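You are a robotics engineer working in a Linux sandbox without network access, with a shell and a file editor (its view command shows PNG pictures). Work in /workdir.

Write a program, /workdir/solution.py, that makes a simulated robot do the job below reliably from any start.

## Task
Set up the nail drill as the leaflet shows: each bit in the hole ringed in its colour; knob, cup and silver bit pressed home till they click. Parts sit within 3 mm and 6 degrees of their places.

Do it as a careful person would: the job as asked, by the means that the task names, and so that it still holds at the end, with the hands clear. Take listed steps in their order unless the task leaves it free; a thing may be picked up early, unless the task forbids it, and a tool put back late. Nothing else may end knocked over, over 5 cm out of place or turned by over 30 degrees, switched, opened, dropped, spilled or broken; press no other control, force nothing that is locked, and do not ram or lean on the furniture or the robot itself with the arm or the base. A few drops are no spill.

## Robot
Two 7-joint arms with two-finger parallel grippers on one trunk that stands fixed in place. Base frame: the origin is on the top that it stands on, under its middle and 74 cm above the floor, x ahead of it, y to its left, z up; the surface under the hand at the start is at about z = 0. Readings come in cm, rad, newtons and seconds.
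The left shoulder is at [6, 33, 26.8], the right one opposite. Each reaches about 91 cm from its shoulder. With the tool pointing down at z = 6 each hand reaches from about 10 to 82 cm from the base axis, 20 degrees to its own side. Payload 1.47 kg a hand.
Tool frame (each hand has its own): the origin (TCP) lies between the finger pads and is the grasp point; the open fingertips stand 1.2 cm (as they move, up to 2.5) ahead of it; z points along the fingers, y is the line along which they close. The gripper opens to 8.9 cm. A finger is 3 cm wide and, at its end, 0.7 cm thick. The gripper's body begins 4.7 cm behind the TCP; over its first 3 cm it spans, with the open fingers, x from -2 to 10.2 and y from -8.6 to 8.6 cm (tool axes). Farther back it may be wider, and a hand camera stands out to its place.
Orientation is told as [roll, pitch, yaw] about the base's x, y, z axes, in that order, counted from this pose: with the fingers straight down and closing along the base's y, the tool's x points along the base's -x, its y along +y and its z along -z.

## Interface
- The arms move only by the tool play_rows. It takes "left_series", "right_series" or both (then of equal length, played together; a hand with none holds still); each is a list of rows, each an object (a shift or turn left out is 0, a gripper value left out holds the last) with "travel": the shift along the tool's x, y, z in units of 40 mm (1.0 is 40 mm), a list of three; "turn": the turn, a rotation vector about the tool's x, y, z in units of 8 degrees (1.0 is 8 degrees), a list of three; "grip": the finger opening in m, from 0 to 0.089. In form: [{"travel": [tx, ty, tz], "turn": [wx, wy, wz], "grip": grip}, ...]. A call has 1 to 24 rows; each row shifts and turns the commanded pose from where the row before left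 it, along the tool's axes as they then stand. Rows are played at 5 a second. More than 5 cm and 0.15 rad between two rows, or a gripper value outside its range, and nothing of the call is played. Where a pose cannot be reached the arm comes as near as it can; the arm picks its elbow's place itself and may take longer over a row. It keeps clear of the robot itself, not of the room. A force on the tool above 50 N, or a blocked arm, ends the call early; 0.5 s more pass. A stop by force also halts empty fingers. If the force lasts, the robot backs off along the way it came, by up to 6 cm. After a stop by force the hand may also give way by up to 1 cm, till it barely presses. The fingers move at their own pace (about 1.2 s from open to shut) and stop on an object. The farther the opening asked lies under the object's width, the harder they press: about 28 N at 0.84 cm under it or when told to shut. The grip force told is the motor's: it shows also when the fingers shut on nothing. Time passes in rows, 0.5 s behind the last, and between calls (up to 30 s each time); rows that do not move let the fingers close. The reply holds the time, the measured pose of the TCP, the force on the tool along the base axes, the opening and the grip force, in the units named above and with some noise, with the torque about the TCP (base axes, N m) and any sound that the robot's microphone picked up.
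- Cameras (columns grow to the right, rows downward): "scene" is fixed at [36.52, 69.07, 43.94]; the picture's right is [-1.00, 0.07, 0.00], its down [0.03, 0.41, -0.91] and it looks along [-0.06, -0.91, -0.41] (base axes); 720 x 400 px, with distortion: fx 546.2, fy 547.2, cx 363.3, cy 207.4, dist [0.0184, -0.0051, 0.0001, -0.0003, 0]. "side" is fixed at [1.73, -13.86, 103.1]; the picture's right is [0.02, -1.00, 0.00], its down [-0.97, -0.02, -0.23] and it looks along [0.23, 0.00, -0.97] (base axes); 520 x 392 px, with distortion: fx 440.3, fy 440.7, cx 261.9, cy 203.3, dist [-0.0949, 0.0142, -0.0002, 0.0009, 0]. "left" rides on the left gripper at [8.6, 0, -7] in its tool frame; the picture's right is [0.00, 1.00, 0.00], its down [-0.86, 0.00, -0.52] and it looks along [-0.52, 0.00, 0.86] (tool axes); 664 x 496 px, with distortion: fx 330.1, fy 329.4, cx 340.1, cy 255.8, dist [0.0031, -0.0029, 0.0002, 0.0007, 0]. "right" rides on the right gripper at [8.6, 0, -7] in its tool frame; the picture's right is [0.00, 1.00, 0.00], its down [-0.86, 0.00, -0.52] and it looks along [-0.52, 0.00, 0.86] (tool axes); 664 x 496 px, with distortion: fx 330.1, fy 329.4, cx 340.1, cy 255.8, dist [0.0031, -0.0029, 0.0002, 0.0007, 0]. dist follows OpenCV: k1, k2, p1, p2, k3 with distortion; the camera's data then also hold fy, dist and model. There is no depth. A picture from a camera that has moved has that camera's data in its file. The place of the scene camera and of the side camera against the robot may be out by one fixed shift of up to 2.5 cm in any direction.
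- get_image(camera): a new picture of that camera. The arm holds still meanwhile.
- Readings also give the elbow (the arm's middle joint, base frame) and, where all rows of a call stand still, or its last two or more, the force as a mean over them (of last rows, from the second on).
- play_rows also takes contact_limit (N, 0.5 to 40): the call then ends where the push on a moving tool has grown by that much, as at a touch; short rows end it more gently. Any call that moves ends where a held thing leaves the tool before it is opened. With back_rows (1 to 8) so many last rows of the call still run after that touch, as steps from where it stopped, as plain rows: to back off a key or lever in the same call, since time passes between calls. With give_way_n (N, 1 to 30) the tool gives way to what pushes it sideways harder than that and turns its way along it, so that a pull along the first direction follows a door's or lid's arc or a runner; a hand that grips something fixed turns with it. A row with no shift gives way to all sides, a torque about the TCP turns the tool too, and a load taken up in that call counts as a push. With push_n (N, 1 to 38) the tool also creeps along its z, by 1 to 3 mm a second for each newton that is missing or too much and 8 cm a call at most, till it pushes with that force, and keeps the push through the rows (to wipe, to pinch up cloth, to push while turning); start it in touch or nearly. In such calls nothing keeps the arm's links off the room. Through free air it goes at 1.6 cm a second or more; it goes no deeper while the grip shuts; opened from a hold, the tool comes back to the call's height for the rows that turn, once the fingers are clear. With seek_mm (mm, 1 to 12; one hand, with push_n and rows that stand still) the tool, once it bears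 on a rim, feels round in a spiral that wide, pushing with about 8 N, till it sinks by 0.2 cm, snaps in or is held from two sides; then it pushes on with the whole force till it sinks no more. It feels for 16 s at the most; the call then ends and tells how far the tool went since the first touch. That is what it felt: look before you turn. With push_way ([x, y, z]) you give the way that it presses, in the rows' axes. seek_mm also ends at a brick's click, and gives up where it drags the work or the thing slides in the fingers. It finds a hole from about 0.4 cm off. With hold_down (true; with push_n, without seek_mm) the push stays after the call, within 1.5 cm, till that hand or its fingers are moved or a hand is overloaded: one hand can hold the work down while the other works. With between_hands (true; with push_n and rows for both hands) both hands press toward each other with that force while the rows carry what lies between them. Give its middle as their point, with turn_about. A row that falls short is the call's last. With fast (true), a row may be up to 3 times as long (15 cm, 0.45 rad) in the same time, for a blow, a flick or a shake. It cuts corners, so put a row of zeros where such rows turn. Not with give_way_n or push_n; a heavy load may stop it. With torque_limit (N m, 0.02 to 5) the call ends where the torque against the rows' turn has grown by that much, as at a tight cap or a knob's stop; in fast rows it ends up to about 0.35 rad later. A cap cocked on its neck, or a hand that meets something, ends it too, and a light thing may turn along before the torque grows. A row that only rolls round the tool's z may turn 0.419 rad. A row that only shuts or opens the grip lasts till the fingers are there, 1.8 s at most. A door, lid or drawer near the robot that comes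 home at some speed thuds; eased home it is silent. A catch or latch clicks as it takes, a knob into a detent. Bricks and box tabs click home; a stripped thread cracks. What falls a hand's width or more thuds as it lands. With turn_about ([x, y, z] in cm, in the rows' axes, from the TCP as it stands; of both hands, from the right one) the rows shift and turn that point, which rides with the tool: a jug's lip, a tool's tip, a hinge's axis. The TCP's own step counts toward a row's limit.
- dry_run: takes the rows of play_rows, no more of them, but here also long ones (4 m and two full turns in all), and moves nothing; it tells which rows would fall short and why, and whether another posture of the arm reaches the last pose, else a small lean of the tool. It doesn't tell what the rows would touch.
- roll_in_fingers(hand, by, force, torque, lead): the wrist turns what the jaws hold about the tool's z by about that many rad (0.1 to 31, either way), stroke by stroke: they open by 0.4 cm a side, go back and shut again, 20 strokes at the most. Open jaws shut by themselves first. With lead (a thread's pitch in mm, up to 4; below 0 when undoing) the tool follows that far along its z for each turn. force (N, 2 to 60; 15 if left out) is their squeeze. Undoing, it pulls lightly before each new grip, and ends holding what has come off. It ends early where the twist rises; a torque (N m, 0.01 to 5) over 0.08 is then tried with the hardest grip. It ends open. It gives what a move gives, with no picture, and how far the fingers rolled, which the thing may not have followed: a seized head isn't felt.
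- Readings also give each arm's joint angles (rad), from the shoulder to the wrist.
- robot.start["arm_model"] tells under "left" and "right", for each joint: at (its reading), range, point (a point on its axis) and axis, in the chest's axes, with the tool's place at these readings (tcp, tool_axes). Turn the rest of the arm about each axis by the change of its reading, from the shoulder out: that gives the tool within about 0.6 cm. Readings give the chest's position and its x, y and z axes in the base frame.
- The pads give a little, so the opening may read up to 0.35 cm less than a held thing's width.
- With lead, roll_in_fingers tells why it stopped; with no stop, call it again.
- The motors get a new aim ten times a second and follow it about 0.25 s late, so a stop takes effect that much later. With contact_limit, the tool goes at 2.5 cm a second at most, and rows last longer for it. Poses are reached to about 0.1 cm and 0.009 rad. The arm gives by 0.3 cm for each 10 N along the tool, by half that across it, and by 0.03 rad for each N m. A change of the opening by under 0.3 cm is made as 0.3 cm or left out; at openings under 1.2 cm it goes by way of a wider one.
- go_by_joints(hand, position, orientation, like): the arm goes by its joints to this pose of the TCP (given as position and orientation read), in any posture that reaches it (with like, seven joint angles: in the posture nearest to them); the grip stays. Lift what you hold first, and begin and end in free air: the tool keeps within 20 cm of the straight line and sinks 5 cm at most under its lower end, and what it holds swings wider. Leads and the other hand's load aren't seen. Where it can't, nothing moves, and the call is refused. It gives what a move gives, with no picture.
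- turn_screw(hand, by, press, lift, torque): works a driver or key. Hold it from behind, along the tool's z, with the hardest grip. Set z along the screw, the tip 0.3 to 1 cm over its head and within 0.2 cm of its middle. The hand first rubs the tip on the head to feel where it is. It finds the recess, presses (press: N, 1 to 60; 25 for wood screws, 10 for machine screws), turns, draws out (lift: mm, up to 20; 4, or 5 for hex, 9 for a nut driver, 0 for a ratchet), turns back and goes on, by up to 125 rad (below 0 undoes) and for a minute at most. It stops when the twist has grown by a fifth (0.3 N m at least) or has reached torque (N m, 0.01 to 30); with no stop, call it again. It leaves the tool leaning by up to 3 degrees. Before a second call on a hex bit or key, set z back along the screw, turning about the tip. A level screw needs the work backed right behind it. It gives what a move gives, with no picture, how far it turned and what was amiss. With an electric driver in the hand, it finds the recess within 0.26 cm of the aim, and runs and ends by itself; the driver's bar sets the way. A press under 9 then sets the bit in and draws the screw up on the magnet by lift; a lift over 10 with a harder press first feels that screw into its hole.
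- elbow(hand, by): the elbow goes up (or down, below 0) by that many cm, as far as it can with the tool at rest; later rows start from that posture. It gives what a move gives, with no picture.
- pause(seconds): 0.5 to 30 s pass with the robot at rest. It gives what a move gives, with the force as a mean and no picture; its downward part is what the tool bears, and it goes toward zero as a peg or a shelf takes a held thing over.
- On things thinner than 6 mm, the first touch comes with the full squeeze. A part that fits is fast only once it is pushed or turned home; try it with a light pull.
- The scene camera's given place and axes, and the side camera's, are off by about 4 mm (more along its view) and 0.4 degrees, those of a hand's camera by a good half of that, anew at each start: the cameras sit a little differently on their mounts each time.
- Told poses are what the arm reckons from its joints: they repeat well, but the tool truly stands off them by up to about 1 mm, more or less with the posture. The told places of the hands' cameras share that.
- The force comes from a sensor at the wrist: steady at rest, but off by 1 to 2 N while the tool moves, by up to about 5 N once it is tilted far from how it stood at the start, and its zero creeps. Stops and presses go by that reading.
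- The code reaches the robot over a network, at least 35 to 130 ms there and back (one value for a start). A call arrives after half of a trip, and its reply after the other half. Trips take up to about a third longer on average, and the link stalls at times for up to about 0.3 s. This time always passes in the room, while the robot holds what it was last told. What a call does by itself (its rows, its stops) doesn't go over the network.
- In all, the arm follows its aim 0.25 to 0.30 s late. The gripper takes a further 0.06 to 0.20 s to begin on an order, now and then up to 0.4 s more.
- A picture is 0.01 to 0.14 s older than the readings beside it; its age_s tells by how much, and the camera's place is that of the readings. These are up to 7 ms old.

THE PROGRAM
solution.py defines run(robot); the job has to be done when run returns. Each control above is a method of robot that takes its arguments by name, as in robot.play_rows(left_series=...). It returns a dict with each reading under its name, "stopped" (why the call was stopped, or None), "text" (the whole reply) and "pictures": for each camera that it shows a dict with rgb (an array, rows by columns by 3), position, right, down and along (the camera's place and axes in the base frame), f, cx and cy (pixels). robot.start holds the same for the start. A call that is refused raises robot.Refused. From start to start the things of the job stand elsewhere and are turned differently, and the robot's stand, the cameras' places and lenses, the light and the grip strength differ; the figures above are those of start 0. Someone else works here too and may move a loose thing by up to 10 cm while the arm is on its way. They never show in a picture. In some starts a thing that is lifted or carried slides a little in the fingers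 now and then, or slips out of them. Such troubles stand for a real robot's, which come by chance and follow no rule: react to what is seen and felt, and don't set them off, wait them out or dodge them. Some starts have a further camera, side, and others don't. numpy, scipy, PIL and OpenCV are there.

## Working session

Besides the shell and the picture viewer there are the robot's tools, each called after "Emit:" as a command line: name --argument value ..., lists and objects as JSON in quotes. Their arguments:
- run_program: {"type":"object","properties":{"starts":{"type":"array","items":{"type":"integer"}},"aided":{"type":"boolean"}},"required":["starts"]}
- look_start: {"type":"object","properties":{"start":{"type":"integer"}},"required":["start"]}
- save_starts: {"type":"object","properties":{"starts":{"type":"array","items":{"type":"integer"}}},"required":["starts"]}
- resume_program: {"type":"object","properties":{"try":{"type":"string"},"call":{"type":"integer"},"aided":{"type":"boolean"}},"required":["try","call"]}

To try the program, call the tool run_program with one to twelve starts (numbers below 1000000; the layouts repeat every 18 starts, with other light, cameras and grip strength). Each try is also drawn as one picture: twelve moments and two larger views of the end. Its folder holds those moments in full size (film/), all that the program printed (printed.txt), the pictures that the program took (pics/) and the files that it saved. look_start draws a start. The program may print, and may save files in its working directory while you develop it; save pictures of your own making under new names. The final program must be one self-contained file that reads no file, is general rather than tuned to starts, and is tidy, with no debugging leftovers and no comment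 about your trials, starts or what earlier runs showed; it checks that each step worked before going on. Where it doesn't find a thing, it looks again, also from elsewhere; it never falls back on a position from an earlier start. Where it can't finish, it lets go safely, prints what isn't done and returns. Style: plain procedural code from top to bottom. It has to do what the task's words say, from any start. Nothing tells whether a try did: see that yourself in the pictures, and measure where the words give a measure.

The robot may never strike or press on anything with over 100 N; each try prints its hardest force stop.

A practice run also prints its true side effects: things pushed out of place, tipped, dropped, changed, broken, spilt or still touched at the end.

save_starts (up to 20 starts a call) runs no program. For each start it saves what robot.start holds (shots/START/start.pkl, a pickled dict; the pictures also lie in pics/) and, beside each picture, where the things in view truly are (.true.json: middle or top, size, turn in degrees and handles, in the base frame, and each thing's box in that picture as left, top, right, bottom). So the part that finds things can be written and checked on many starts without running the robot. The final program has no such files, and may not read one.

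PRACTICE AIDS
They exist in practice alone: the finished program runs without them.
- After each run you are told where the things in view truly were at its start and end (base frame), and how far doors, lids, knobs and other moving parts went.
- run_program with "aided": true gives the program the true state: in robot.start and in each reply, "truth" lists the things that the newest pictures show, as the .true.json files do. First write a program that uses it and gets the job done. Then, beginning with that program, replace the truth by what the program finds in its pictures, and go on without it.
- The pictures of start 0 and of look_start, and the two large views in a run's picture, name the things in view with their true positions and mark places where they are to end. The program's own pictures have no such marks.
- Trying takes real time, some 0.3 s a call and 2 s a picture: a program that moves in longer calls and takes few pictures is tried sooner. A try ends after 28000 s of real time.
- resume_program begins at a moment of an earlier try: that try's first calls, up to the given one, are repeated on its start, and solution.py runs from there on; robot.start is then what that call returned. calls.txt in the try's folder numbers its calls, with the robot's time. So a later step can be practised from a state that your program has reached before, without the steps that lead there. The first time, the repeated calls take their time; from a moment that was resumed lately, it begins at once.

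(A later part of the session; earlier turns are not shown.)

```bash
cd /workdir; cat dev/p2_models.py | head -220
```

```text
# ---------------------------------------------------------------- the things

# A thing is made of pieces. A piece is a profile of (radius, height, colour of the band that ends there),
# swept round a rectangular core; it stands as it does in the finished set-up, with its foot at the origin.

def piece(profile, core=(0, 0), at=(0, 0, 0), turn=(0, 0, 0), solid=True, outer=True):
    return dict(profile=profile, core=np.array(core, float), place=frame(at, turn), solid=solid, outer=solid and outer)


def box(length, width, height, rounding, colour, top=None, **where):
    core = (length / 2 - rounding, width / 2 - rounding)
    profile = [(-min(core), 0, ""), (rounding, 0, colour),
               (rounding, height, colour), (-min(core), height, top or colour)]
    return piece(profile, core, **where)


def mark(at, bands, core=(0, 0)):
    """Flat bands on a top: the radius at which each begins and its colour."""
    ends = [radius for radius, _ in bands[1:]] + [-min(core)]
    profile = [(bands[0][0] + 0.1, 0, ""), (bands[0][0], 0, "")]
    return piece(profile + [(end, 0, colour) for end, (_, colour) in zip(ends, bands)], core, at, solid=False)


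def turned(colour, *outline):
    """A solid of revolution from radii and heights."""
    return piece([(0, outline[0][1], "")] + [(r, z, colour) for r, z in outline] + [(0, outline[-1][1], colour)])


def bit(colour, *head):
    return [turned("steel", (0.09, 0), (0.15, 0.08), (0.15, head[0][1])), turned(colour, *head)]


def sleeve(colour):
    return [piece([(0, 0, ""), (0.53, 0, "hollow")]
                  + [(r, z, colour) for r, z in ((0.65, 0), (0.65, 1.58), (0.57, 1.77), (0.38, 1.88), (0, 1.9))])]


BASE_TOP, BLOCK_TOP = 5.0, 2.0
RECESS, SHAFT, WELL, BRUSH_HOLE = (-3.8, 2.0), (8.55, -3.9), (8.55, 2.4), (-10.0, -4.0)
HOLES = [(x, y) for y in (1.5, -1.5) for x in (-5.8, -2.9, 0.0)]
PEGS = [(x, y) for y in (1.5, -1.5) for x in (2.9, 5.8)]
RACK_SLOTS, RACK_TOP, RACK_DEPTH = [-11.2 + 3.2 * i for i in range(8)], 2.0, 1.4
LEAN = np.radians(32)

SHAPES = {
    "finger": [box(2.92, 3.6, 0.2, 0.27, "dark", at=(0, -1.9, 0)),
               box(3.15, 3.8, 0.49, 0.33, "dark", at=(0, -1.9, 0.2)),
               box(1.55, 4.5, 0.69, 0.55, "dark", at=(0, -3.04, 0.69))],
    "base": [box(25, 13, BASE_TOP, 0.65, "shade", "white"),
             mark((-0.8, -3.9, BASE_TOP), [(0.01, "dark")], (5.48, 1.48)),
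             mark((*RECESS, BASE_TOP), [(0.1, "shade")], (7.48, 2.48)),
             mark((*WELL, BASE_TOP), [(1.85, "shade")]), mark((*BRUSH_HOLE, BASE_TOP), [(0.65, "dark")]),
             piece([(0.3, 0, ""), (0.3, 1.0, ""), (0, 1.0, "")], at=(*SHAFT, BASE_TOP))],
    "leaflet": [box(42, 31, 0.4, 0.05, "print", at=(0, 8.3, 13.1), turn=X * (np.pi / 2 - LEAN)),
                box(42, 10, 7, 0.05, "", at=(0, 9.5, 0)), box(42, 5, 16, 0.05, "", at=(0, 13.5, 0)),
                box(42, 19, 1, 0.05, "", at=(0, 10, 0))],
    "rack": [box(26, 4.4, RACK_TOP, 0.3, "plank", "wood")]
            + [mark((x, 0, RACK_TOP), [(0.31, "funnel")]) for x in RACK_SLOTS[1:-1]],
    "rest": [box(8, 4, 0.6, 0.1, "grey")]
            + [box(1.1, 3.2, 1.35, 0.05, "", at=(x, 0, 0)) for x in (-3.2, 3.2)],
    "block": [box(15, 5, BLOCK_TOP, 0.3, "slate")]
             + [mark((x, y, BLOCK_TOP), [(0.755, "ring"), (0.333, "hole")]) for x, y in HOLES]
             + [piece([(0.51, 0, ""), (0.51, 1.08, "slate"), (0.36, 1.4, "slate"), (0, 1.4, "grey")],
                      at=(x, y, BLOCK_TOP), outer=False) for x, y in PEGS],
    "hood": [box(15.7, 5.7, 5.5, 0.1, "clear")],
    "green bit": bit("green", (0.4, 2.63), (0.5, 2.8), (0.5, 3.7), (0.42, 4.15), (0.27, 4.5), (0.08, 4.7)),
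    "yellow bit": bit("yellow", (0.45, 2.6), (0.5, 2.72), (0.5, 4.28), (0.43, 4.4)),
    "pink bit": bit("pink", (0.41, 2.63), (0.45, 2.8), (0.45, 3.35), (0.22, 4.22), (0.1, 4.3)),
    "white bit": bit("shade", (0.28, 2.63), (0.36, 2.85), (0.4, 3.42), (0.31, 3.9), (0.07, 4.4)),
    "blue bit": bit("blue", *[(0.55 * np.sin(a), 3.15 - 0.55 * np.cos(a)) for a in np.linspace(0.28, 3.0, 10)]),
    "red bit": bit("red", (0.55, 2.6), (0.6, 2.72), (0.6, 3.6), (0.55, 3.7)),
    "silver bit": bit("steel", (0.3, 2.63), (0.35, 2.75), (0.35, 4.0), (0.28, 4.1)),
    "brush": [turned("magenta", (0.53, 0), (0.6, 0.17), (0.6, 4.58), (0.5, 4.72)),
              turned("brass", (0.48, 4.72), (0.57, 6.2))],
    "purple sleeve": sleeve("purple"),
    "orange sleeve": sleeve("orange"),
    "knob": [piece([(0, 0, ""), (1.38, 0, "knurl"), (1.38, 1.3, "knurl"), (1.35, 1.5, "rose"), (1.2, 1.65, "rose"),
                    (0, 1.7, "rose")])],
    "cup": [piece([(0, 0, ""), (1.72, 0, "dark"), (1.8, 0.08, "rim"), (1.8, 0.36, "rim"), (1.8, 4.27, "dark"),
                   (1.65, 4.4, "dark"), (1.25, 4.4, "dark"), (0, 4.4, "hole")])],
    "handpiece": [turned("rose", (1.1, 0), (1.2, 0.12), (1.2, 7.8)),
                  piece([(1.2, 7.8, ""), (1.13, 9.0, "dark"), (0.92, 10.35, "dark"), (0.9, 10.4, "")]),
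                  piece([(0.86, 10.4, ""), (0.72, 11.88, "steel"), (0.66, 12, "steel"), (0.29, 12, "steel"),
                         (0.175, 11.88, "funnel"), (0, 11.88, "hole")])],
}

SHAPES["base with cup"] = SHAPES["base"] + [{**SHAPES["cup"][0], "place": frame((*WELL, BASE_TOP - 0.8))}]

# The colour by which each thing is looked for.
KEYS = {"base": "white", "base with cup": "white", "leaflet": "print", "rack": "wood", "rest": "grey", "block": "slate",
        "hood": "clear", "white bit": "shade", "silver bit": "steel", "brush": "magenta", "knob": "rose", "cup": "dark",
        "handpiece": "rose"}
KEYS.update({name: name.split()[0] for name in SHAPES if name not in KEYS})
# The ways in which each thing can rest: its tilt in degrees, and its height over the top; first as it is laid out.
RESTS = {name: [(0, 0)] for name in SHAPES}
RESTS.update({name: [(84, 0)] for name in SHAPES if name.endswith("bit")})
RESTS.update({name: [(0, 0), (90, 0), (180, 0)] for name in ("knob", "purple sleeve", "orange sleeve")})
RESTS.update({"red bit": [(90, 0), (81, 0)], "blue bit": [(82.5, 0)], "brush": [(90, 0)],
              "cup": [(90, 0), (0, 0), (180, 0)], "handpiece": [(90, 0.6), (90, 0)], "hood": [(0, 0), (90, 0)]})
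# The quarter turns about its length that leave the hood's outline much the same.
HOOD_ROLLS = np.array([frame(2.75 * Z, X * k * np.pi / 2) @ frame(-2.75 * Z) for k in range(4)])
BENEATH = {"handpiece": ("rest",)}
TOPS = {"base": BASE_TOP, "block": BLOCK_TOP, "hood": 5.5, "rack": RACK_TOP}
# How far a thing on a level top may be off its first estimate: three shifts and three turns.
ON_TOP = (1, 1, 0.02, 0, 0, 0.3)
IN_HOLE = (0.2, 0.2, 0.03, 0.06, 0.06, 0)
RACKED = ["green bit", "yellow bit", "pink bit", "brush", "red bit", "blue bit", "white bit", "silver bit"]


def outline(core, radius, step):
    """Points round a rounded rectangle: their share of the core and their outward direction."""
    share, outward = [], []
    corners = np.array([(1, 1), (-1, 1), (-1, -1), (1, -1), (1, 1)])
    arc = 8 if radius > 0.45 else 4 if radius > 0.12 else 1
    for k in range(4):
        angles = np.pi / 2 * (k + np.arange(arc + 1) / arc)
        straight = int(np.ceil(2 * core[k % 2] / step))
        share += [corners[k]] * arc + list(np.linspace(corners[k], corners[k + 1], straight, endpoint=False))
        outward += [(np.cos(a), np.sin(a)) for a in list(angles[:-1]) + [angles[-1]] * straight]
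    return np.array(share, float), np.array(outward)


def mesh(part):
    """The faces of a piece and those of its edges that can show in a picture."""
    core, profile = part["core"], part["profile"]
    radius = max(r for r, _, _ in profile)
    step = np.clip((core.max() + radius) / 7, 0.22, 2.0)
    rings, colours = [profile[0][:2]], []
    for (r0, z0, _), (r1, z1, colour) in zip(profile, profile[1:]):
        count = int(np.hypot(r1 - r0, z1 - z0) / step + 0.999)
        rings += list(np.linspace((r0, z0), (r1, z1), count + 1)[1:])
        colours += [colour] * count
    r, z = np.array(rings).T[..., None, None]
    share, outward = outline(core, radius, step)
    flat = share * np.maximum(core + np.minimum(r, 0), 0) + outward * np.maximum(r, 0)
    corner = apply(part["place"], np.concatenate([flat, z + 0 * flat[..., :1]], -1))
    after = np.roll(corner, -1, 1)
    centre = (corner[1:] + corner[:-1] + after[1:] + after[:-1]) / 4
    area = np.linalg.norm(np.cross(after[1:] - corner[:-1], corner[1:] - after[:-1]), axis=-1) / 2
    side = unit(outward + np.roll(outward, -1, 0)) * np.diff(z, axis=0)
    normal = unit(np.concatenate([side, -np.diff(r, axis=0) + 0 * side[..., :1]], -1)) @ part["place"][:3, :3].T
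    colour = np.broadcast_to(np.array(colours)[:, None], area.shape)
    face = np.arange(area.size).reshape(area.shape)
    start = np.vstack([corner[1:-1].reshape(-1, 3), after[:-1].reshape(-1, 3)])
    end = np.vstack([after[1:-1].reshape(-1, 3), after[1:].reshape(-1, 3)])
    one, two = np.r_[face[:-1].ravel(), face.ravel()], np.r_[face[1:].ravel(), np.roll(face, -1, 1).ravel()]
    centre, normal, colour = centre.reshape(-1, 3), normal.reshape(-1, 3), colour.ravel()
    bend = np.sum(normal[one] * normal[two], 1)
    drawn = (colour[one] != "") | (colour[two] != "")
    sharp = (colour[one] != colour[two]) | (bend < 0.6)
    keep = drawn & (sharp | (bend < 0.9999)) & (np.linalg.norm(end - start, axis=1) > 0.01)
    return dict(centre=centre, normal=normal, colour=colour, area=area.ravel(), edge=(start + end)[keep] / 2,
                along=(end - start)[keep], one=normal[one[keep]], two=normal[two[keep]], sharp=sharp[keep],
                outer=np.full(keep.sum(), part["outer"]))


def kind(name):
    return name.rstrip(" 12")


def model(name):
    """The pieces of a thing joined, with the boxes that hold them and a few points on its skin."""
    models = W.setdefault("models", {})
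    if kind(name) not in models:
        parts = SHAPES[kind(name)]
        meshes = [mesh(part) for part in parts]
        joined = {key: np.concatenate([one[key] for one in meshes]) for key in meshes[0]}
        joined["bulk"], owners = [], []
        for part in parts:
            radii, heights = np.array([band[:2] for band in part["profile"]]).T
            owners.append(len(joined["bulk"]) if part["solid"] else 0)
            if part["solid"]:
                size = (*(2 * (part["core"] + radii.max())), np.ptp(heights))
                joined["bulk"].append((part["place"] @ frame(Z * heights.min()), size, radii.max()))
        joined["slabs"] = [slab(*bulk) for bulk in joined["bulk"]]
        joined["edge owner"] = np.repeat(owners, [len(one["edge"]) for one in meshes])
        joined["face owner"] = np.repeat(owners, [len(one["centre"]) for one in meshes])
        joined["skin"] = joined["edge"][np.linspace(0, len(joined["edge"]) - 1, 80).astype(int)]
        joined["middle"] = (joined["centre"].min(0) + joined["centre"].max(0)) / 2
        joined["reach"] = np.linalg.norm(joined["edge"] - joined["middle"], axis=1).max()
        models[kind(name)] = joined
    return models[kind(name)]
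```

```bash
cd /workdir; cat dev/p3_plan.py
```

```text
# ---------------------------------------------------------------- what is in the way

def slab(pose, size, rounding=0.0):
    """A box with rounded upright edges that stands on the pose's origin."""
    half = np.array(size, float) / 2
    return np.r_[inv(pose @ frame(half * Z))[:3].ravel(), half, rounding]


def post(foot, head, radius):
    axis = np.subtract(head, foot)
    return slab(axis_frame(foot, axis), (2 * radius, 2 * radius, np.linalg.norm(axis)), radius)


TRUNK = [post((-0.7, 0, 0), (-0.7, 0, 5.2), 5.4), post((-0.7, 0, 5), (-0.7, 0, 7), 4.2),
         slab(frame((-2.2, 0, 6.8)), (19.6, 5.6, 3.8), 0.5), post((-0.5, 0, 9), (-17, 0, 70), 2.2),
         post((-6.2, 0, 30), (-17, 0, 70), 5),
         slab(frame((-15, 0, 64)), (20, 26, 22), 3)]
TRUNK += [part for y in (-33, 33) for part in (post((6, y, 0), (6, y, 17), 4.8), post((6, y, 0), (6, y, 1.4), 6.5),
                                               slab(frame((-1, y, 0)), (6, 6, 8)))]
# The zones round the arms' columns that the robot keeps its hands out of.
KEEP_OUT = [zone for y in (-33, 33) for zone in (slab(frame((4.65, y, 3.15)), (20, 14, 6.8), 7),
                                                 post((6.7, y, 3.15), (6.7, y, 17), 6))]


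def gaps(points, slabs):
    """The distance from each point to the nearest slab."""
    slabs = np.array(slabs, np.float32)
    flat = points.reshape(-1, 3).astype(np.float32)
    x, y, z = (np.abs(flat @ slabs[:, 4 * i:4 * i + 3].T + slabs[:, 4 * i + 3]) - slabs[:, 12 + i] for i in range(3))
    x, y = x + slabs[:, 15], y + slabs[:, 15]
    side = np.sqrt(np.maximum(x, 0) ** 2 + np.maximum(y, 0) ** 2) + np.minimum(np.maximum(x, y), 0) - slabs[:, 15]
    gap = np.sqrt(np.maximum(side, 0) ** 2 + np.maximum(z, 0) ** 2) + np.minimum(np.maximum(side, z), 0)
    return gap.min(1).reshape(points.shape[:-1])


def obstacles(skip=()):
    """The trunk, the wall and the things that are known, as slabs."""
    slabs = TRUNK + KEEP_OUT + W["walls"]
    loads = [(name, W["tool"][hand] @ grip) for hand, (name, grip) in W["held"].items()]
    for name, pose in list(W["at"].items()) + loads:
        if name not in skip:
            slabs += slabs_of(name, pose)
    return slabs


def hand_slabs(tool, width):
    """A hand with its fingers and its camera, as slabs."""
    slabs = [slab(tool @ frame((0, 0, -21)), (7, 12, 16.4), 3), slab(tool @ frame((-4.4, 0, -14)), (3.8, 6, 7), 1),
             slab(tool @ frame((9, 0, -10.8)), (5, 4, 5.8), 1), slab(tool @ frame((5, 0, -11.7)), (5, 2.2, 3.2), 1)]
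    for finger in finger_poses(width):
        joints = apply(tool @ finger, [(0, -4.2, 0.9), (0, -6, 2.8), (0, -7.6, 5 - 0.08 * width - 0.013 * width ** 2)])
        slabs += slabs_of("finger", tool @ finger) + [post(joints[0], joints[1], 1.4), post(joints[1], joints[2], 1.5)]
    return slabs


def occluders(skip=()):
    """What can hide a thing from a camera."""
    return TRUNK + [one for name, pose in W["at"].items() if name not in skip for one in slabs_of(name, pose)]


def other_hand(hand):
    return HANDS[1 - HANDS.index(hand)]


FINGER_SWEEP = 2.6


def robot_balls(hand, q):
    """Centres and radii of the balls that cover an arm with its open hand."""
    links = link_poses(hand, q)
    balls = np.vstack([BODY_BALLS, [(0, y, z, FINGER_SWEEP) for y in (-5.5, 5.5) for z in (-4.5, -0.5)]])
    centres = np.concatenate([arm_balls(hand, links), apply(links[:, 6] @ W["arm"][hand]["tool"], balls[:, :3])], 1)
    return centres, np.r_[ARM_BALLS[:, 4], balls[:, 3]]


def ball_gaps(centres, radii, others, other_radii):
    apart = np.sum(centres ** 2, -1)[..., None] + np.sum(others ** 2, -1)[..., None, :]
    apart -= 2 * centres @ np.swapaxes(others, -1, -2)
    return (np.sqrt(np.maximum(apart, 0)) - radii[:, None] - other_radii).min((-1, -2))


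def arm_room(hand, q, slabs, other=None):
    """The least gap of the arm's links to things, to the other arm and to its own hand."""
    centres, radii = robot_balls(hand, q)
    link = np.r_[ARM_BALLS[:, 0], np.full(len(radii) - len(ARM_BALLS), 7)]
    moving, near, far = (link > 2) & (link < 7), link < 4, (link > 5) & (radii != FINGER_SWEEP)
    room = (np.minimum(gaps(centres[:, moving], slabs), centres[:, moving, 2]) - radii[moving]).min(1)
    room = np.minimum(room, 1.5 * ball_gaps(centres[:, far], radii[far], centres[:, near], radii[near]) - 2.3)
    others, other_radii = robot_balls(other_hand(hand), W["q"][other_hand(hand)] if other is None else other)
    return np.minimum(room, ball_gaps(centres, radii, others.reshape(-1, 3), np.tile(other_radii, len(others))) - 2)


def hand_gaps(tools, width, slabs):
    """The least gaps of the gripper's body and of the fingers at many tool poses."""
    balls = hand_balls(width)
    slabs = np.array(slabs)
    near = [gaps(tools[:, :3, 3], [one]).min() < 24 for one in slabs]
    centres = apply(tools, balls[:, :3])
    gap = np.minimum(gaps(centres, slabs[near]) if any(near) else 9, centres[..., 2] + 0.15) - balls[:, 3]
    return gap[:, :len(BODY_BALLS)].min(1), gap[:, len(BODY_BALLS):].min(1)


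def free_room(hand, q, slabs):
    """The least gap of the arm, the hand and its load."""
    tools = tool_poses(hand, q)
    room = np.minimum(arm_room(hand, q, slabs) - 1, np.minimum(*hand_gaps(tools, W["width"][hand], slabs)))
    if W["held"].get(hand):
        name, grip = W["held"][hand]
        points = apply(tools @ grip, model(name)["skin"])
        room = np.minimum(room, np.minimum(gaps(points, slabs), points[..., 2]).min(1) - 0.5)
    return room


# ---------------------------------------------------------------- planning

def hand_costs(paths, width, slabs):
    """How cramped the hand is along each path of tool poses; infinite where it does not fit."""
    high, low = paths[:, 0], paths[:, 1]
    rise = high[:, :3, 3] - low[:, :3, 3]
    tools = np.stack([high, low] + [shifted(low, step) for step in (rise / 2, 1.5 * unit(rise), 0.6 * Z)], 1)
    body, fingers = (gap.reshape(len(paths), -1) for gap in hand_gaps(tools.reshape(-1, 4, 4), width, slabs))
    start, body, fingers = np.minimum(body[:, 0], fingers[:, 0]), body.min(1), fingers.min(1)
    cost = 3 * np.sum(np.clip([1 - body / 2.5, 1 - fingers / 0.5], 0, 9) ** 2, 0) + np.clip(3 - start, 0, 3) / 2
    return np.where((body > 0.4) & (fingers > 0.05) & (start > 1.2), cost, np.inf)


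def postures(hand, paths, slabs, other=None):
    """For each path of tool poses, the cost of the best posture that follows it, and that posture at its start."""
    low, high = W["arm"][hand]["range"]
    guesses = first_guesses(hand, paths[:, -1])
    guesses = np.concatenate([guesses, np.tile(W["q"][hand], (len(paths), 1, 1))], 1)
    count = guesses.shape[1]
    q, index = guesses.reshape(-1, 7), np.arange(len(paths) * count)
    cost, refused = np.zeros(len(q)), np.reshape(W["refused"][hand], (-1, 7))
    for step in range(paths.shape[1]):
        before = q
        q, arrived = solve(hand, paths[index // count, -1 - step], q, 7 if step else 16)
        arrived &= (np.abs(q - before).max(1) < 0.9) | (step == 0)
        q, index, cost = q[arrived], index[arrived], cost[arrived]
        if not len(q):
            break
        room = arm_room(hand, q, slabs, other)
        strain = np.sum(np.clip(1 - np.minimum(q - low, high - q) / 0.4, 0, 1) ** 2, 1) * 3
        strain += np.clip(1 - room / 5, 0, 1) ** 2 * 4 + 0.25 * np.abs(q[:, 2]) + 0.15 * np.abs(q[:, 4])
        strain += np.clip(0.95 - q[:, 3], 0, 1) * 3 + np.clip(0.35 - np.abs(q[:, 5]), 0, 1) * 4
        strain += 8 * (np.linalg.norm((q[:, None] - refused)[..., :6], axis=2) < 0.4).any(1)
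        fits = (room > 1.0) & (q[:, 3] > 0.5)
        q, index, cost = q[fits], index[fits], np.maximum(cost, strain)[fits]
        if not len(q):
            break
    costs, found = np.full(len(paths) * count, np.inf), np.zeros((len(paths) * count, 7))
    costs[index] = cost + (0.2 if hand in W["held"] else 0.06) * np.linalg.norm(q - W["q"][hand], axis=1)
    found[index] = q
    best = costs.reshape(-1, count).argmin(1) + count * np.arange(len(paths))
    return costs[best], found[best]


def sweep(a, b):
    return np.linspace(a, b, 2 + int(np.abs(b - a).sum() / 0.07))


def route_aims(hand, ends, slabs, lane):
    """Postures for a search to head for: the ends, lifts from them, earlier ones, and ever wider random ones."""
    dice, count, tools = W["dice"], 300, tool_poses(hand, ends)
    lifts = np.array([[3 * Z, 7 * Z, -7 * tool[:3, 2], 16 * Z] for tool in tools]).transpose(1, 0, 2).reshape(-1, 3)
    yield from ends
    yield from solve(hand, shifted(np.tile(tools, (4, 1, 1)), lifts), np.tile(ends, (4, 1)), 8)[0]
    if not np.isfinite(lane):
        yield from np.repeat([W["park"].get(hand, ends[0])] + W["been"][hand][:-7:-1], 2, 0)
    for reach in (0.5, 0.7, 0.9, 1.2) if not np.isfinite(lane) else (0.1, 0.3, 0.6):
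        share = np.clip(dice.uniform(-0.4, 1.4, (count, 1)), 0, 1)
        aims = ends[0] + share * (ends[1] - ends[0])
        aims += dice.normal(-0.2 * np.eye(7)[1], reach, (count, 7)) * (dice.random((count, 7)) < 0.6)
        aims = np.clip(aims, *(W["arm"][hand]["range"] + [[0.15], [-0.15]]))
        if np.isfinite(lane):
            poses = tool_poses(hand, aims)
            poses[:, :3, 3] = (1 - share) * tools[0, :3, 3] + share * tools[1, :3, 3]
            poses[:, :3, 3] += dice.normal(0, lane / 2 + 2, (count, 3))
            poses[:, 2, 3] = tools[:, 2, 3].max() + lane * dice.uniform(-0.5, 0.7, count)
            aims = solve(hand, poses, aims, 8)[0]
        yield from np.repeat(aims[(free_room(hand, aims, slabs) > 3) & (aims[:, 3] > 0.6)][:50], 2, 0)


def off_lane(places, ends):
    """How far places lie above the higher end of a straight way, or well to its side."""
    way = ends[1, :2] - ends[0, :2]
    along = np.clip((places[:, :2] - ends[0, :2]) @ way / (way @ way + 1e-6), 0, 1)
    aside = np.linalg.norm(places[:, :2] - ends[0, :2] - along[:, None] * way, axis=1)
    return np.maximum(places[:, 2] - ends[:, 2].max(), (aside - 6) / 2)


def route(hand, goal):
    """Postures that lead to the goal through free air, or None; a load is carried as low and straight as can be."""
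    for margin, lane in ((2.2, 3.5), (1.8, 9), (1.5, 18)) * (hand in W["held"]) + ((2.5, np.inf), (1.5, np.inf)):
        way = find_way(hand, goal, margin, lane)
        if way is not None:
            return way
    return None


def find_way(hand, goal, margin, lane):
    """Grows a tree of free moves from either end until they meet."""
    ends, slabs = np.array([W["q"][hand], goal]), obstacles(W["held"].get(hand, ())[:1])
    end_room, end_places = free_room(hand, ends, slabs) - 0.3, tool_poses(hand, ends)[:, :3, 3]
    if end_room[1] < -0.8:
        return None
    refused = np.reshape(W["refused"][hand], (-1, 7))
    berth = np.minimum(0.6, 0.9 * np.linalg.norm(ends[:, None] - refused, axis=2).min(0))

    def advance(a, b):
        steps = sweep(a, b)
        for first in range(0, len(steps), 30):
            q = steps[first:first + 30]
            need = np.minimum(margin, (end_room + 4 * np.linalg.norm(q[:, None] - ends, axis=2)).min(1))
            shunned = (np.linalg.norm(q[:, None] - refused, axis=2) < berth).any(1)
            shunned |= off_lane(tool_poses(hand, q)[:, :3, 3], end_places) > lane
            tight = np.flatnonzero((free_room(hand, q, slabs) < need) | shunned)
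            if len(tight):
                return steps[int(0.7 * max(0, first + tight[0] - 1))], False
        return b, True

    def grow(tree, aim):
        way = min(tree, key=lambda way: np.linalg.norm((way[-1] - aim) * (1, 1, 0.8, 1, 0.5, 0.6, 0.3)))
        q, arrived = advance(way[-1], aim)
        if arrived or np.abs(q - way[-1]).max() > 0.04:
            tree.append(way + [q])
        return arrived

    trees = [[ends[0]]], [[goal]]
    for count, aim in enumerate(route_aims(hand, ends, slabs, lane)):
        one, other = trees[count % 2], trees[1 - count % 2]
        grow(one, aim)
        if grow(other, one[-1][-1]):
            way, short = trees[0][-1] + trees[1][-1][-2::-1], [0]
            while short[-1] < len(way) - 1:
                skips = (i for i in range(len(way) - 1, short[-1] + 1, -1) if advance(way[short[-1]], way[i])[1])
                short.append(next(skips, short[-1] + 1))
            return [way[i] for i in short[1:]]
    return None


# ---------------------------------------------------------------- moving

class Trouble(Exception):
    """A step did not work; its text says why."""


def note(reply):
    """Takes over the readings of a reply."""
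    for hand in HANDS:
        turn = Rotation.from_euler("xyz", reply[hand + "_orientation"]).as_matrix() @ TOOL_DOWN
        W["tool"][hand] = frame(reply[hand + "_position"], turn)
        W["q"][hand] = np.array(reply[hand + "_joint angles"])
        W["width"][hand] = float(np.clip(reply[hand + "_width"], 0, OPEN))
    heard = reply.get("text", "").partition("heard:")[2].partition("\n")[0]
    W["clicks"] += "snap" in heard or "click" in heard
    return reply


def rows_between(a, b, step):
    count = int(np.ceil(max(np.linalg.norm(b[:3, 3] - a[:3, 3]) / step,
                            np.linalg.norm(turn_between(a, b)) / min(0.13, step / 12), 1)))
    rows = []
    for i in range(count):
        change = inv(between(a, b, i / count)) @ between(a, b, (i + 1) / count)
        rows.append({"travel": (change[:3, 3] / 4).tolist(),
                     "turn": (turn_between(np.eye(4), change) / np.radians(8)).tolist()})
    return rows


def play(hand, rows, **options):
    """Plays rows until they end or something stops them."""
    for first in range(0, len(rows), 24):
        reply = note(W["robot"].play_rows(**{hand + "_series": rows[first:first + 24]}, **options))
        if reply["stopped"]:
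            break
    return reply


def move(hand, *legs, **options):
    """Straight moves; each leg is a tool pose and the length of its rows. To fall short counts as a stop."""
    rows, pose = [], W["tool"][hand]
    for goal, step in legs:
        rows += rows_between(pose, goal, step)
        pose = goal
    reply = play(hand, rows, **options)
    tool = W["tool"][hand]
    missed = np.linalg.norm(tool[:3, 3] - pose[:3, 3]) > 0.25 or np.linalg.norm(turn_between(tool, pose)) > 0.03
    if missed and "out of reach" in reply["text"] and not reply["stopped"]:
        W["refused"][hand].append(W["q"][hand])
        reply = {**play(hand, rows_between(pose, tool, 1.5)), "stopped": "out of reach"}
    return reply


def set_width(hand, width):
    return play(hand, [{"grip": float(np.clip(width, 0, OPEN)) / 100}])


def swing(hand, goal, halvings=3):
    """One move by joints, halved where the tool would stray from its straight line or the arm refuses it."""
    q = sweep(W["q"][hand], goal)
    tools = tool_poses(hand, q)
    places = tools[:, :3, 3]
    stray = np.linalg.norm(places - np.linspace(places[0], places[-1], len(q)), axis=1).max()
    if not halvings or stray < 15 and places[:, 2].min() > min(places[0, 2], places[-1, 2]) - 3:
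        angles = Rotation.from_matrix(tools[-1, :3, :3] @ TOOL_DOWN).as_euler("xyz")
        try:
            reply = note(W["robot"].go_by_joints(hand=hand, position=places[-1].tolist(), orientation=angles.tolist(),
                                                 like=goal.tolist()))
            if reply["stopped"]:
                raise Trouble(f"the {hand} arm was stopped on its way: {reply['stopped']}")
            if np.abs(W["q"][hand] - goal).max() < 0.7:
                return True
            halvings = 0
        except W["robot"].Refused:
            pass
        if not halvings:
            W["refused"][hand].append(goal)
            return False
    middle = q[np.argmax(np.minimum(np.abs(q[:, 5]), 0.4) - 3 * np.linspace(-0.5, 0.5, len(q)) ** 2)]
    return swing(hand, middle, halvings - 1) and swing(hand, goal, halvings - 1)


def travel(hand, goal):
    """Brings an arm through free air to a posture."""
    there = np.abs(tool_poses(hand, goal)[0] - W["tool"][hand])
    if np.abs(goal - W["q"][hand]).max() < 0.15 and there[:3, 3].max() < 0.25 and there[:3, :3].max() < 0.02:
        return
    for _ in range(4):
        way = route(hand, goal)
        if way is None:
            break
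        W["been"][hand] += [W["q"][hand]] + way[:-1]
        if all(swing(hand, q) for q in way):
            return
        if np.abs(W["q"][hand] - goal).max() < 0.3:
            break
    raise Trouble(f"the {hand} arm has no free way")
```

```bash
cd /workdir; cat dev/p7_survey.py; cat dev/p4_cam.py
```

```text
# ---------------------------------------------------------------- the survey

GROUND = np.stack(np.meshgrid(np.arange(-12, 100, 2.0), np.arange(-86, 87, 2.0), [0.5]), -1)[:, :, 0]
LOOSE = ["rack", "block", "handpiece", "hood", "cup", "knob", "purple sleeve 1", "purple sleeve 2",
         "orange sleeve 1", "orange sleeve 2"]


def calibrate(hand, views):
    """Finds how a hand's camera truly sits from where the fingers show at several openings."""
    free, best = np.ones_like(views[0]["free"]), 0.5
    free[410:] = 0
    for shift in (np.array(list(np.ndindex(7, 5, 5))) - (3, 2, 2)) * (0.14, 0.25, 0.45):
        camera = W["told mount"][hand] @ frame(shift)
        sights = [({**view, "camera": camera, "free": free, "other hand": []}, "finger", pose)
                  for view in views for pose in finger_poses(view["width"])]
        motion, borne, _ = align(sights, (0.25, 0.25, 0.3, 0.002, 0.002, 0.002), camera, spans=(8, 6, 4, 3, 2))
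        if borne > best:
            best, W["mount"][hand] = borne, inv(motion) @ camera
    log("calib", hand, round(best, 2), (inv(W["told mount"][hand]) @ W["mount"][hand])[:3, 3])  #DEV


def wall(side, distance):
    return slab(frame((distance + 20) * side, Z * np.arctan2(side[1], side[0])), (40, 400, 200))


def find_leaflet(views):
    """The leaflet stands behind the drill's base and faces the same way."""
    dice, base = W["dice"], W["at"]["base"]
    guess, spread = np.array([[0, 22, 0.0]]), np.array([10, 7, 0.15])
    for _ in range(7):
        tries = np.vstack([guess, guess[dice.integers(len(guess), size=300)] + dice.normal(0, spread, (300, 3))])
        poses = np.array([base @ frame((x, y, 0), Z * yaw) for x, y, yaw in tries])
        scores, seen = np.stack([agreement(view, "leaflet", poses, open_pixels(view)) for view in views], 1)
        score = np.sum(scores * seen, 0) / (seen.sum(0) + 0.2)
        guess, spread = tries[np.argsort(-score)[:10]], 0.6 * spread
    pose, borne, _ = fit(views, "leaflet", poses[score.argmax()], ON_TOP, others=occluders(), spans=(10, 6, 4, 3))
    log("leaflet", round(score.max(), 2), round(borne, 2), pp(pose))  #DEV
    return pose if score.max() > 0.4 and borne > 0.3 else None


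def take_stock(views):
    """Notes which parts of the table the pictures show sharply; the wall stands at its edge behind the leaflet."""
    for view in views:
        pixels = project(view, GROUND)
        shown = sample(open_pixels(view), pixels) > 0.99
        distance = np.linalg.norm(GROUND - view["camera"][:3, 3], axis=2)
        W["unseen"] *= np.where(shown, np.clip(distance / 70, 0, 1) ** 3, 1)
        W["table"] |= ndimage.binary_opening(shown & (sample(likeness(view, "table"), pixels) > 0.7), np.ones((3, 3)))
    back = max((X, Y, -Y), key=lambda side: side @ W["at"]["base"][:3, 1])
    edge = np.max(GROUND[W["table"]] @ back, initial=0)
    W["walls"] = [wall(back, max(edge, apply(W["at"]["leaflet"], (0, 15, 0)) @ back))]


def place_at(name, pose):
    """Notes where a thing stands; what sits in or on it goes along."""
    if name in W["at"]:
        for part, holder in W["in"].items():
            if holder == name and part in W["at"]:
                place_at(part, pose @ inv(W["at"][name]) @ W["at"][part])
    W["at"][name] = pose


def found_at(name, pose, holder=None):
    """Notes where a thing was seen, and what bears it."""
    place_at(name, spun_like(name, pose, W["at"].get(name, pose)))
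    W["in"].pop(name, None)
    if holder:
        W["in"][name] = holder
    if name == "handpiece" and is_on_rest(pose):
        W["at"]["rest"] = rest_under(pose)


def identify(names, fresh):
    """Looks for the things that are not yet known in the newest pictures."""
    for name in names:
        pose = None if name in W["at"] else search(W["views"], name, fresh)
        if pose is not None:
            log("found", name, round(max(one[0] for one in W["found"]), 2), pp(pose))  #DEV
            found_at(name, pose)


def look_over(hand, eyes, target, extra=0.0):
    """Takes a picture of the target from the handiest of several places; tells whether one was in reach."""
    tools = np.concatenate([viewpoints(hand, eye, target) for eye in eyes])
    if not stand_at(hand, tools, np.repeat(extra + np.zeros(len(eyes)), 12)):
        return False
    W["views"] = W["views"][-7:] + [look(hand)]
    return True


def find_station():
    """Finds the drill's base and the leaflet from high up, where nothing on the table can be in the way."""
    W["walls"] = [slab(frame((60, 0, 0)), (80, 300, 28)), wall(X, 70)]
    W["walls"] += [wall(SIDE[hand] * Y, 47) for hand in HANDS if SIDE[hand] * W["tool"][hand][1, 3] < 37]
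    for hand in HANDS:
        move(hand, (shifted(W["tool"][hand], Z * max(1, 40 - W["tool"][hand][2, 3])), 4))
        views = [look(hand)]
        for width in (5, 2):
            set_width(hand, width)
            views.append(look(hand))
        set_width(hand, OPEN)
        calibrate(hand, views)
    order = sorted(HANDS, key=lambda hand: SIDE[hand] * W["tool"][hand][1, 3])
    for count, (eye, target) in enumerate((((33, 20, 48), (33, 16, 0)), ((40, 16, 48), (52, 14, 0)),
                                           ((36, 30, 46), (42, 38, 0)), ((26, 14, 46), (26, 4, 0)))):
        for hand in order:
            look_over(hand, [np.multiply(eye, (1, SIDE[hand], 1))], np.multiply(target, (1, SIDE[hand], 1)))
        if count and W["views"]:
            W["at"].clear()
            identify(["base"], len(W["views"]))
            leaflet = find_leaflet(W["views"]) if W["at"] else None
            if leaflet is not None:
                W["at"]["leaflet"] = leaflet
                return take_stock(W["views"])
    raise Trouble("the drill's base and the leaflet were not found")


def hunt(names, near, spread):
    """Looks at the parts of the table that have not been seen sharply, until the things are found."""
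    for count in range(20):
        if count in (0, 5, 12) and "rack" in W["at"] and (set(names) & set(RACKED)) - set(W["at"]):
            inspect_rack({0: 0.5, 5: -0.7, 12: 0.2}[count])
        missing = [name for name in names if name not in W["at"]]
        if not missing:
            return
        if count == 10:
            W["last seen"].update(dict.fromkeys(missing, near))
        slabs = obstacles()
        chance = W["unseen"] * (gaps(GROUND, slabs) > 0.5) * within_reach(GROUND) * np.where(W["table"], 1, 0.5)
        chance = chance / (1 + (np.linalg.norm(GROUND[..., :2] - near[:2], axis=2) / spread) ** 4)
        target = GROUND.reshape(-1, 3)[(ndimage.gaussian_filter(chance, 3) * chance ** 0.3).argmax()]
        patch = np.linalg.norm(GROUND - target, axis=2) < 12
        eyes = target + np.array([(x, y, z) for x in (-13, 0, 13) for y in (-13, 0, 13) for z in (27, 36)])
        gain = np.array([chance[patch] @ ~blocked(GROUND[patch], eye, slabs).any(1) for eye in eyes])
        log("hunt", missing, target)  #DEV
        for hand in sorted(HANDS, key=lambda hand: -SIDE[hand] * target[1]):
            if not W["held"].get(hand):
                park(other_hand(hand))
                if look_over(hand, eyes, target, 4 * (1 - gain / (gain.max() + 1e-12)) + 0.05 * eyes[:, 2]):
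                    take_stock(W["views"][-1:])
                    identify(missing, 1)
                    break
        W["unseen"][np.linalg.norm(GROUND - target, axis=2) < 7] *= 0.3


def find_parking(hand):
    """Takes a hand up and out to its own side, where it will wait whenever it is idle."""
    spots = np.multiply([(22, 50, 38), (28, 42, 40), (30, 35, 42), (32, 28, 44)], (1, SIDE[hand], 1))
    tools = np.array([frame(spot, rot(Z * yaw) @ TOOL_DOWN) for spot in spots for yaw in np.arange(8) * np.pi / 4])
    if not stand_at(hand, tools, np.repeat(np.arange(len(spots)), 8)):
        raise Trouble(f"the {hand} arm cannot get out of the way")
    W["park"][hand] = W["q"][hand]


def idle_posture(hand, work):
    """How an arm waits while the other works at a place; if that is by its column, its shoulder turns away."""
    q = W["park"][hand]
    turned_away = np.array([1.9, -0.35, -2.0, 1.1, 0, 1.8, q[6]])
    near = np.linalg.norm((work - W["arm"][hand]["point"][0])[:2]) < 19
    return turned_away if near and gaps(robot_balls(hand, turned_away)[0], W["walls"]).min() > 8 else q


def has_way(hand, goal):
    return arm_room(hand, goal, TRUNK)[0] > 2 and route(hand, goal) is not None


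def park(hand, work=np.zeros(3)):
    """Takes an idle arm out of the way; the other one gives room if need be."""
    goal, other = idle_posture(hand, work), other_hand(hand)
    if not has_way(hand, goal):
        travel(other, W["park"][other])
    travel(hand, goal)


def carry(hand, goal):
    """Takes a held part to a posture; the other arm makes way first if it can or must."""
    other = other_hand(hand)
    if has_way(other, W["park"][other]) or not has_way(hand, goal):
        park(other)
    travel(hand, goal)


def look_closely(target, sides, distance):
    """A picture of a place from one of the given sides, by whichever hand gets there."""
    eyes = [target + distance * unit(side + Z * rise) for rise in (1.3, 2.5) for side in sides]
    for hand in sorted(HANDS, key=lambda hand: -SIDE[hand] * target[1]):
        if not W["held"].get(hand):
            park(other_hand(hand))
            extra = [9 * blocked([target], eye, occluders(), -1).any() + 0.1 * eye[2] for eye in eyes]
            if look_over(hand, eyes, target, np.array(extra)):
                return True
    return False


def inspect_rack(slant=0.0):
    """Looks at the rack from both its sides and notes what stands in it."""
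    views = []
    for side in (1, -1):
        rack = W["at"]["rack"]
        if look_closely(apply(rack, Z * 3), [side * rack[:3, 1] + slant * rack[:3, 0]], 24):
            views.append(W["views"][-1])
            pose = search(views, "rack", near=rack[:3, 3], radius=11)
            if pose is not None:
                found_at("rack", pose)
            take_stock(views[-1:])
    for name in RACKED:
        pose = None if name in W["in"] else search_rack(views or W["views"], name)
        if pose is not None:
            found_at(name, pose, "rack")


def survey():
    """Finds every part."""
    find_station()
    for hand in HANDS:
        find_parking(hand)
    identify(LOOSE, len(W["views"]))
    hunt(["rack"], W["at"]["base"][:3, 3], 40)
    if "rack" in W["at"]:
        inspect_rack()
    identify(LOOSE, 2)
    identify(RACKED, len(W["views"]))
    hunt(LOOSE + RACKED, W["at"]["base"][:3, 3], 40)


# ---------------------------------------------------------------- pictures

def told_camera(picture):
    axes = np.column_stack([picture["right"], picture["down"], picture["along"]])
    return frame(picture["position"], Rotation.from_matrix(axes).as_matrix())


def finger_mask(view, grow):
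    """The pixels that the fingers of the camera's own hand cover."""
    mask = np.zeros(view["rgb"].shape[:2], np.uint8)
    shape = model("finger")
    knuckle = [(x, y, z) for x in (-1.5, 1.5) for y, z in ((-4.1, 0.3), (-4.1, 1.7), (-7, 0.2), (-7, 4.4), (-5.6, 3.2))]
    for pose in finger_poses(view["width"]):
        for points in [shape["edge"][shape["edge owner"] == i] for i in range(3)] + [knuckle]:
            pixels = project(view, apply(view["tool"] @ pose, points))
            cv2.fillConvexPoly(mask, cv2.convexHull(np.round(pixels * 8).astype(np.int32)), 1, shift=3)
    mask[440:] = 1
    return cv2.dilate(mask, np.ones((2 * grow + 1, 2 * grow + 1), np.uint8)) > 0


def prepare(view):
    """Adds a smoothed picture of even brightness, and the pixels that are free of the fingers."""
    smooth = cv2.GaussianBlur(view["rgb"].astype(np.float32), (0, 0), 0.7)
    view["smooth"] = smooth * np.float32(150 / np.percentile(smooth[::4, ::4].max(2), 65))
    free = ~finger_mask(view, 3)
    free[:4], free[-4:], free[:, :4], free[:, -4:] = False, False, False, False
    view["free"] = free.astype(np.float32)
    return view


def look(hand):
    """A new picture of a hand's camera, with all that is needed to measure in it."""
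    picture = W["robot"].get_image(camera=hand)["pictures"][hand]
    tool = told_camera(picture) @ inv(W["told mount"][hand])
    other = other_hand(hand)
    return prepare({"hand": hand, "rgb": np.asarray(picture["rgb"]), "tool": tool, "camera": tool @ W["mount"][hand],
                    "focal": np.array([picture["f"], picture.get("fy", picture["f"])]),
                    "centre": np.array([picture["cx"], picture["cy"]]), "dist": picture.get("dist", np.zeros(5)),
                    "width": W["width"][hand], "q": dict(W["q"]),
                    "other hand": hand_slabs(W["tool"][other], W["width"][other])})


def project(view, points):
    """Pixels of points given in the base frame."""
    local = (points - view["camera"][:3, 3]) @ view["camera"][:3, :3]
    x, y = (np.clip(local[..., i] / np.maximum(local[..., 2], 0.01), -3, 3) for i in range(2))
    k1, k2, p1, p2 = view["dist"][:4]
    r2 = np.minimum(x * x + y * y, 2.5)
    gain = 1 + k1 * r2 + k2 * r2 * r2 + 2 * p1 * y + 2 * p2 * x
    return np.stack([x * gain + p2 * r2, y * gain + p1 * r2], -1) * view["focal"] + view["centre"]


def on_level(view, pixels, height):
    """Where the rays of pixels meet a level plane."""
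    flat = (pixels - view["centre"]) / view["focal"]
    rays = np.concatenate([flat, np.ones(flat.shape[:-1] + (1,))], -1) @ view["camera"][:3, :3].T
    eye = view["camera"][:3, 3]
    return eye + rays * ((height - eye[2]) / np.minimum(rays[..., 2], -0.05))[..., None]


def viewpoints(hand, eye, target, count=12):
    """Tool poses that put the camera at the eye, looking at the target, with the picture turned every way."""
    camera = axis_frame(eye, np.subtract(target, eye))
    mount = frame(turn=-0.17 * X) @ inv(W["mount"][hand])
    return np.array([camera @ frame(turn=Z * 2 * np.pi * i / count) @ mount for i in range(count)])


def stand_at(hand, tools, extra=0.0, reserved=()):
    """Brings the tool to the handiest of several poses in free air; tells whether one was in reach."""
    slabs = obstacles() + list(reserved)
    wrists = apply(tools, [-25 * Z])[:, 0]
    fits = (np.minimum(*hand_gaps(tools, W["width"][hand], slabs)) > 3) & (gaps(wrists, slabs) > 5)
    fits &= np.linalg.norm(wrists - W["arm"][hand]["point"][0], axis=1) < 70
    extra = np.where(fits, extra, np.inf)
    waiting = np.argsort(extra)[:fits.sum()]
    cost, q, toil = np.full(len(tools), np.inf), np.zeros((len(tools), 7)), np.zeros(len(tools))
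    for failures in range(10):
        while len(waiting) and extra[waiting[0]] + 0.7 + failures < np.min(cost + failures * toil):
            these, waiting = waiting[:60], waiting[60:]
            cost[these], q[these] = postures(hand, tools[these, None], slabs)
            cramped = np.clip(5 - arm_room(hand, q[these], slabs), 0, 5)
            cost[these] += extra[these] + cramped
            toil[these] = 0.4 * cramped + 0.6 * np.linalg.norm((q[these] - W["q"][hand])[:, :6], axis=1)
        best = np.argmin(cost + failures * toil)
        if not np.isfinite(cost[best]):
            break
        try:
            travel(hand, q[best])
            return True
        except Trouble as trouble:
            log("stand_at", trouble)  #DEV
            cost[np.linalg.norm(q[:, :4] - q[best, :4], axis=1) < 0.5] = np.inf
    return False


def begin(robot):
    """Sets out what is known at the start."""
    W.update({
        "robot": robot, "dice": np.random.default_rng(0), "clicks": 0, "faults": [],
        "tool": {}, "q": {}, "width": {},  # each hand's pose, joint angles and opening
        "held": {},  # each loaded hand's part and that part's pose in the tool frame
        "at": {}, "in": {},  # each known thing's pose, and the holder that it sits in
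        "last seen": {},  # where a thing was before it fell, was laid aside or went missing
        "mistaken": [],  # where a part seemed to be but could not be taken
        "missed at": np.inf,  # where the last look before a grip did not show the part
        "score": 0,  # how well the pictures bore out the last search
        "sure of ends": 0,  # the best such score for which way round the part lies
        "span": 0,  # the width of the part between the fingers
        "walls": [], "views": [], "table colour": {},
        "table": np.zeros(GROUND.shape[:2], bool),  # where on the ground grid the table has been seen
        "unseen": np.ones(GROUND.shape[:2]),  # how likely a part is to have been overlooked there
        "park": {},  # the posture in which each arm waits
        "been": {hand: [] for hand in HANDS},  # postures that have been passed
        "refused": {hand: [] for hand in HANDS},  # postures that an arm would not take
        "failed": {hand: [] for hand in HANDS}})  # tool poses that have failed on the present part
    read_arms(robot.start)
    note(robot.start)
    W["told mount"] = {hand: inv(W["tool"][hand]) @ told_camera(robot.start["pictures"][hand]) for hand in HANDS}
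    W["mount"] = dict(W["told mount"])
```

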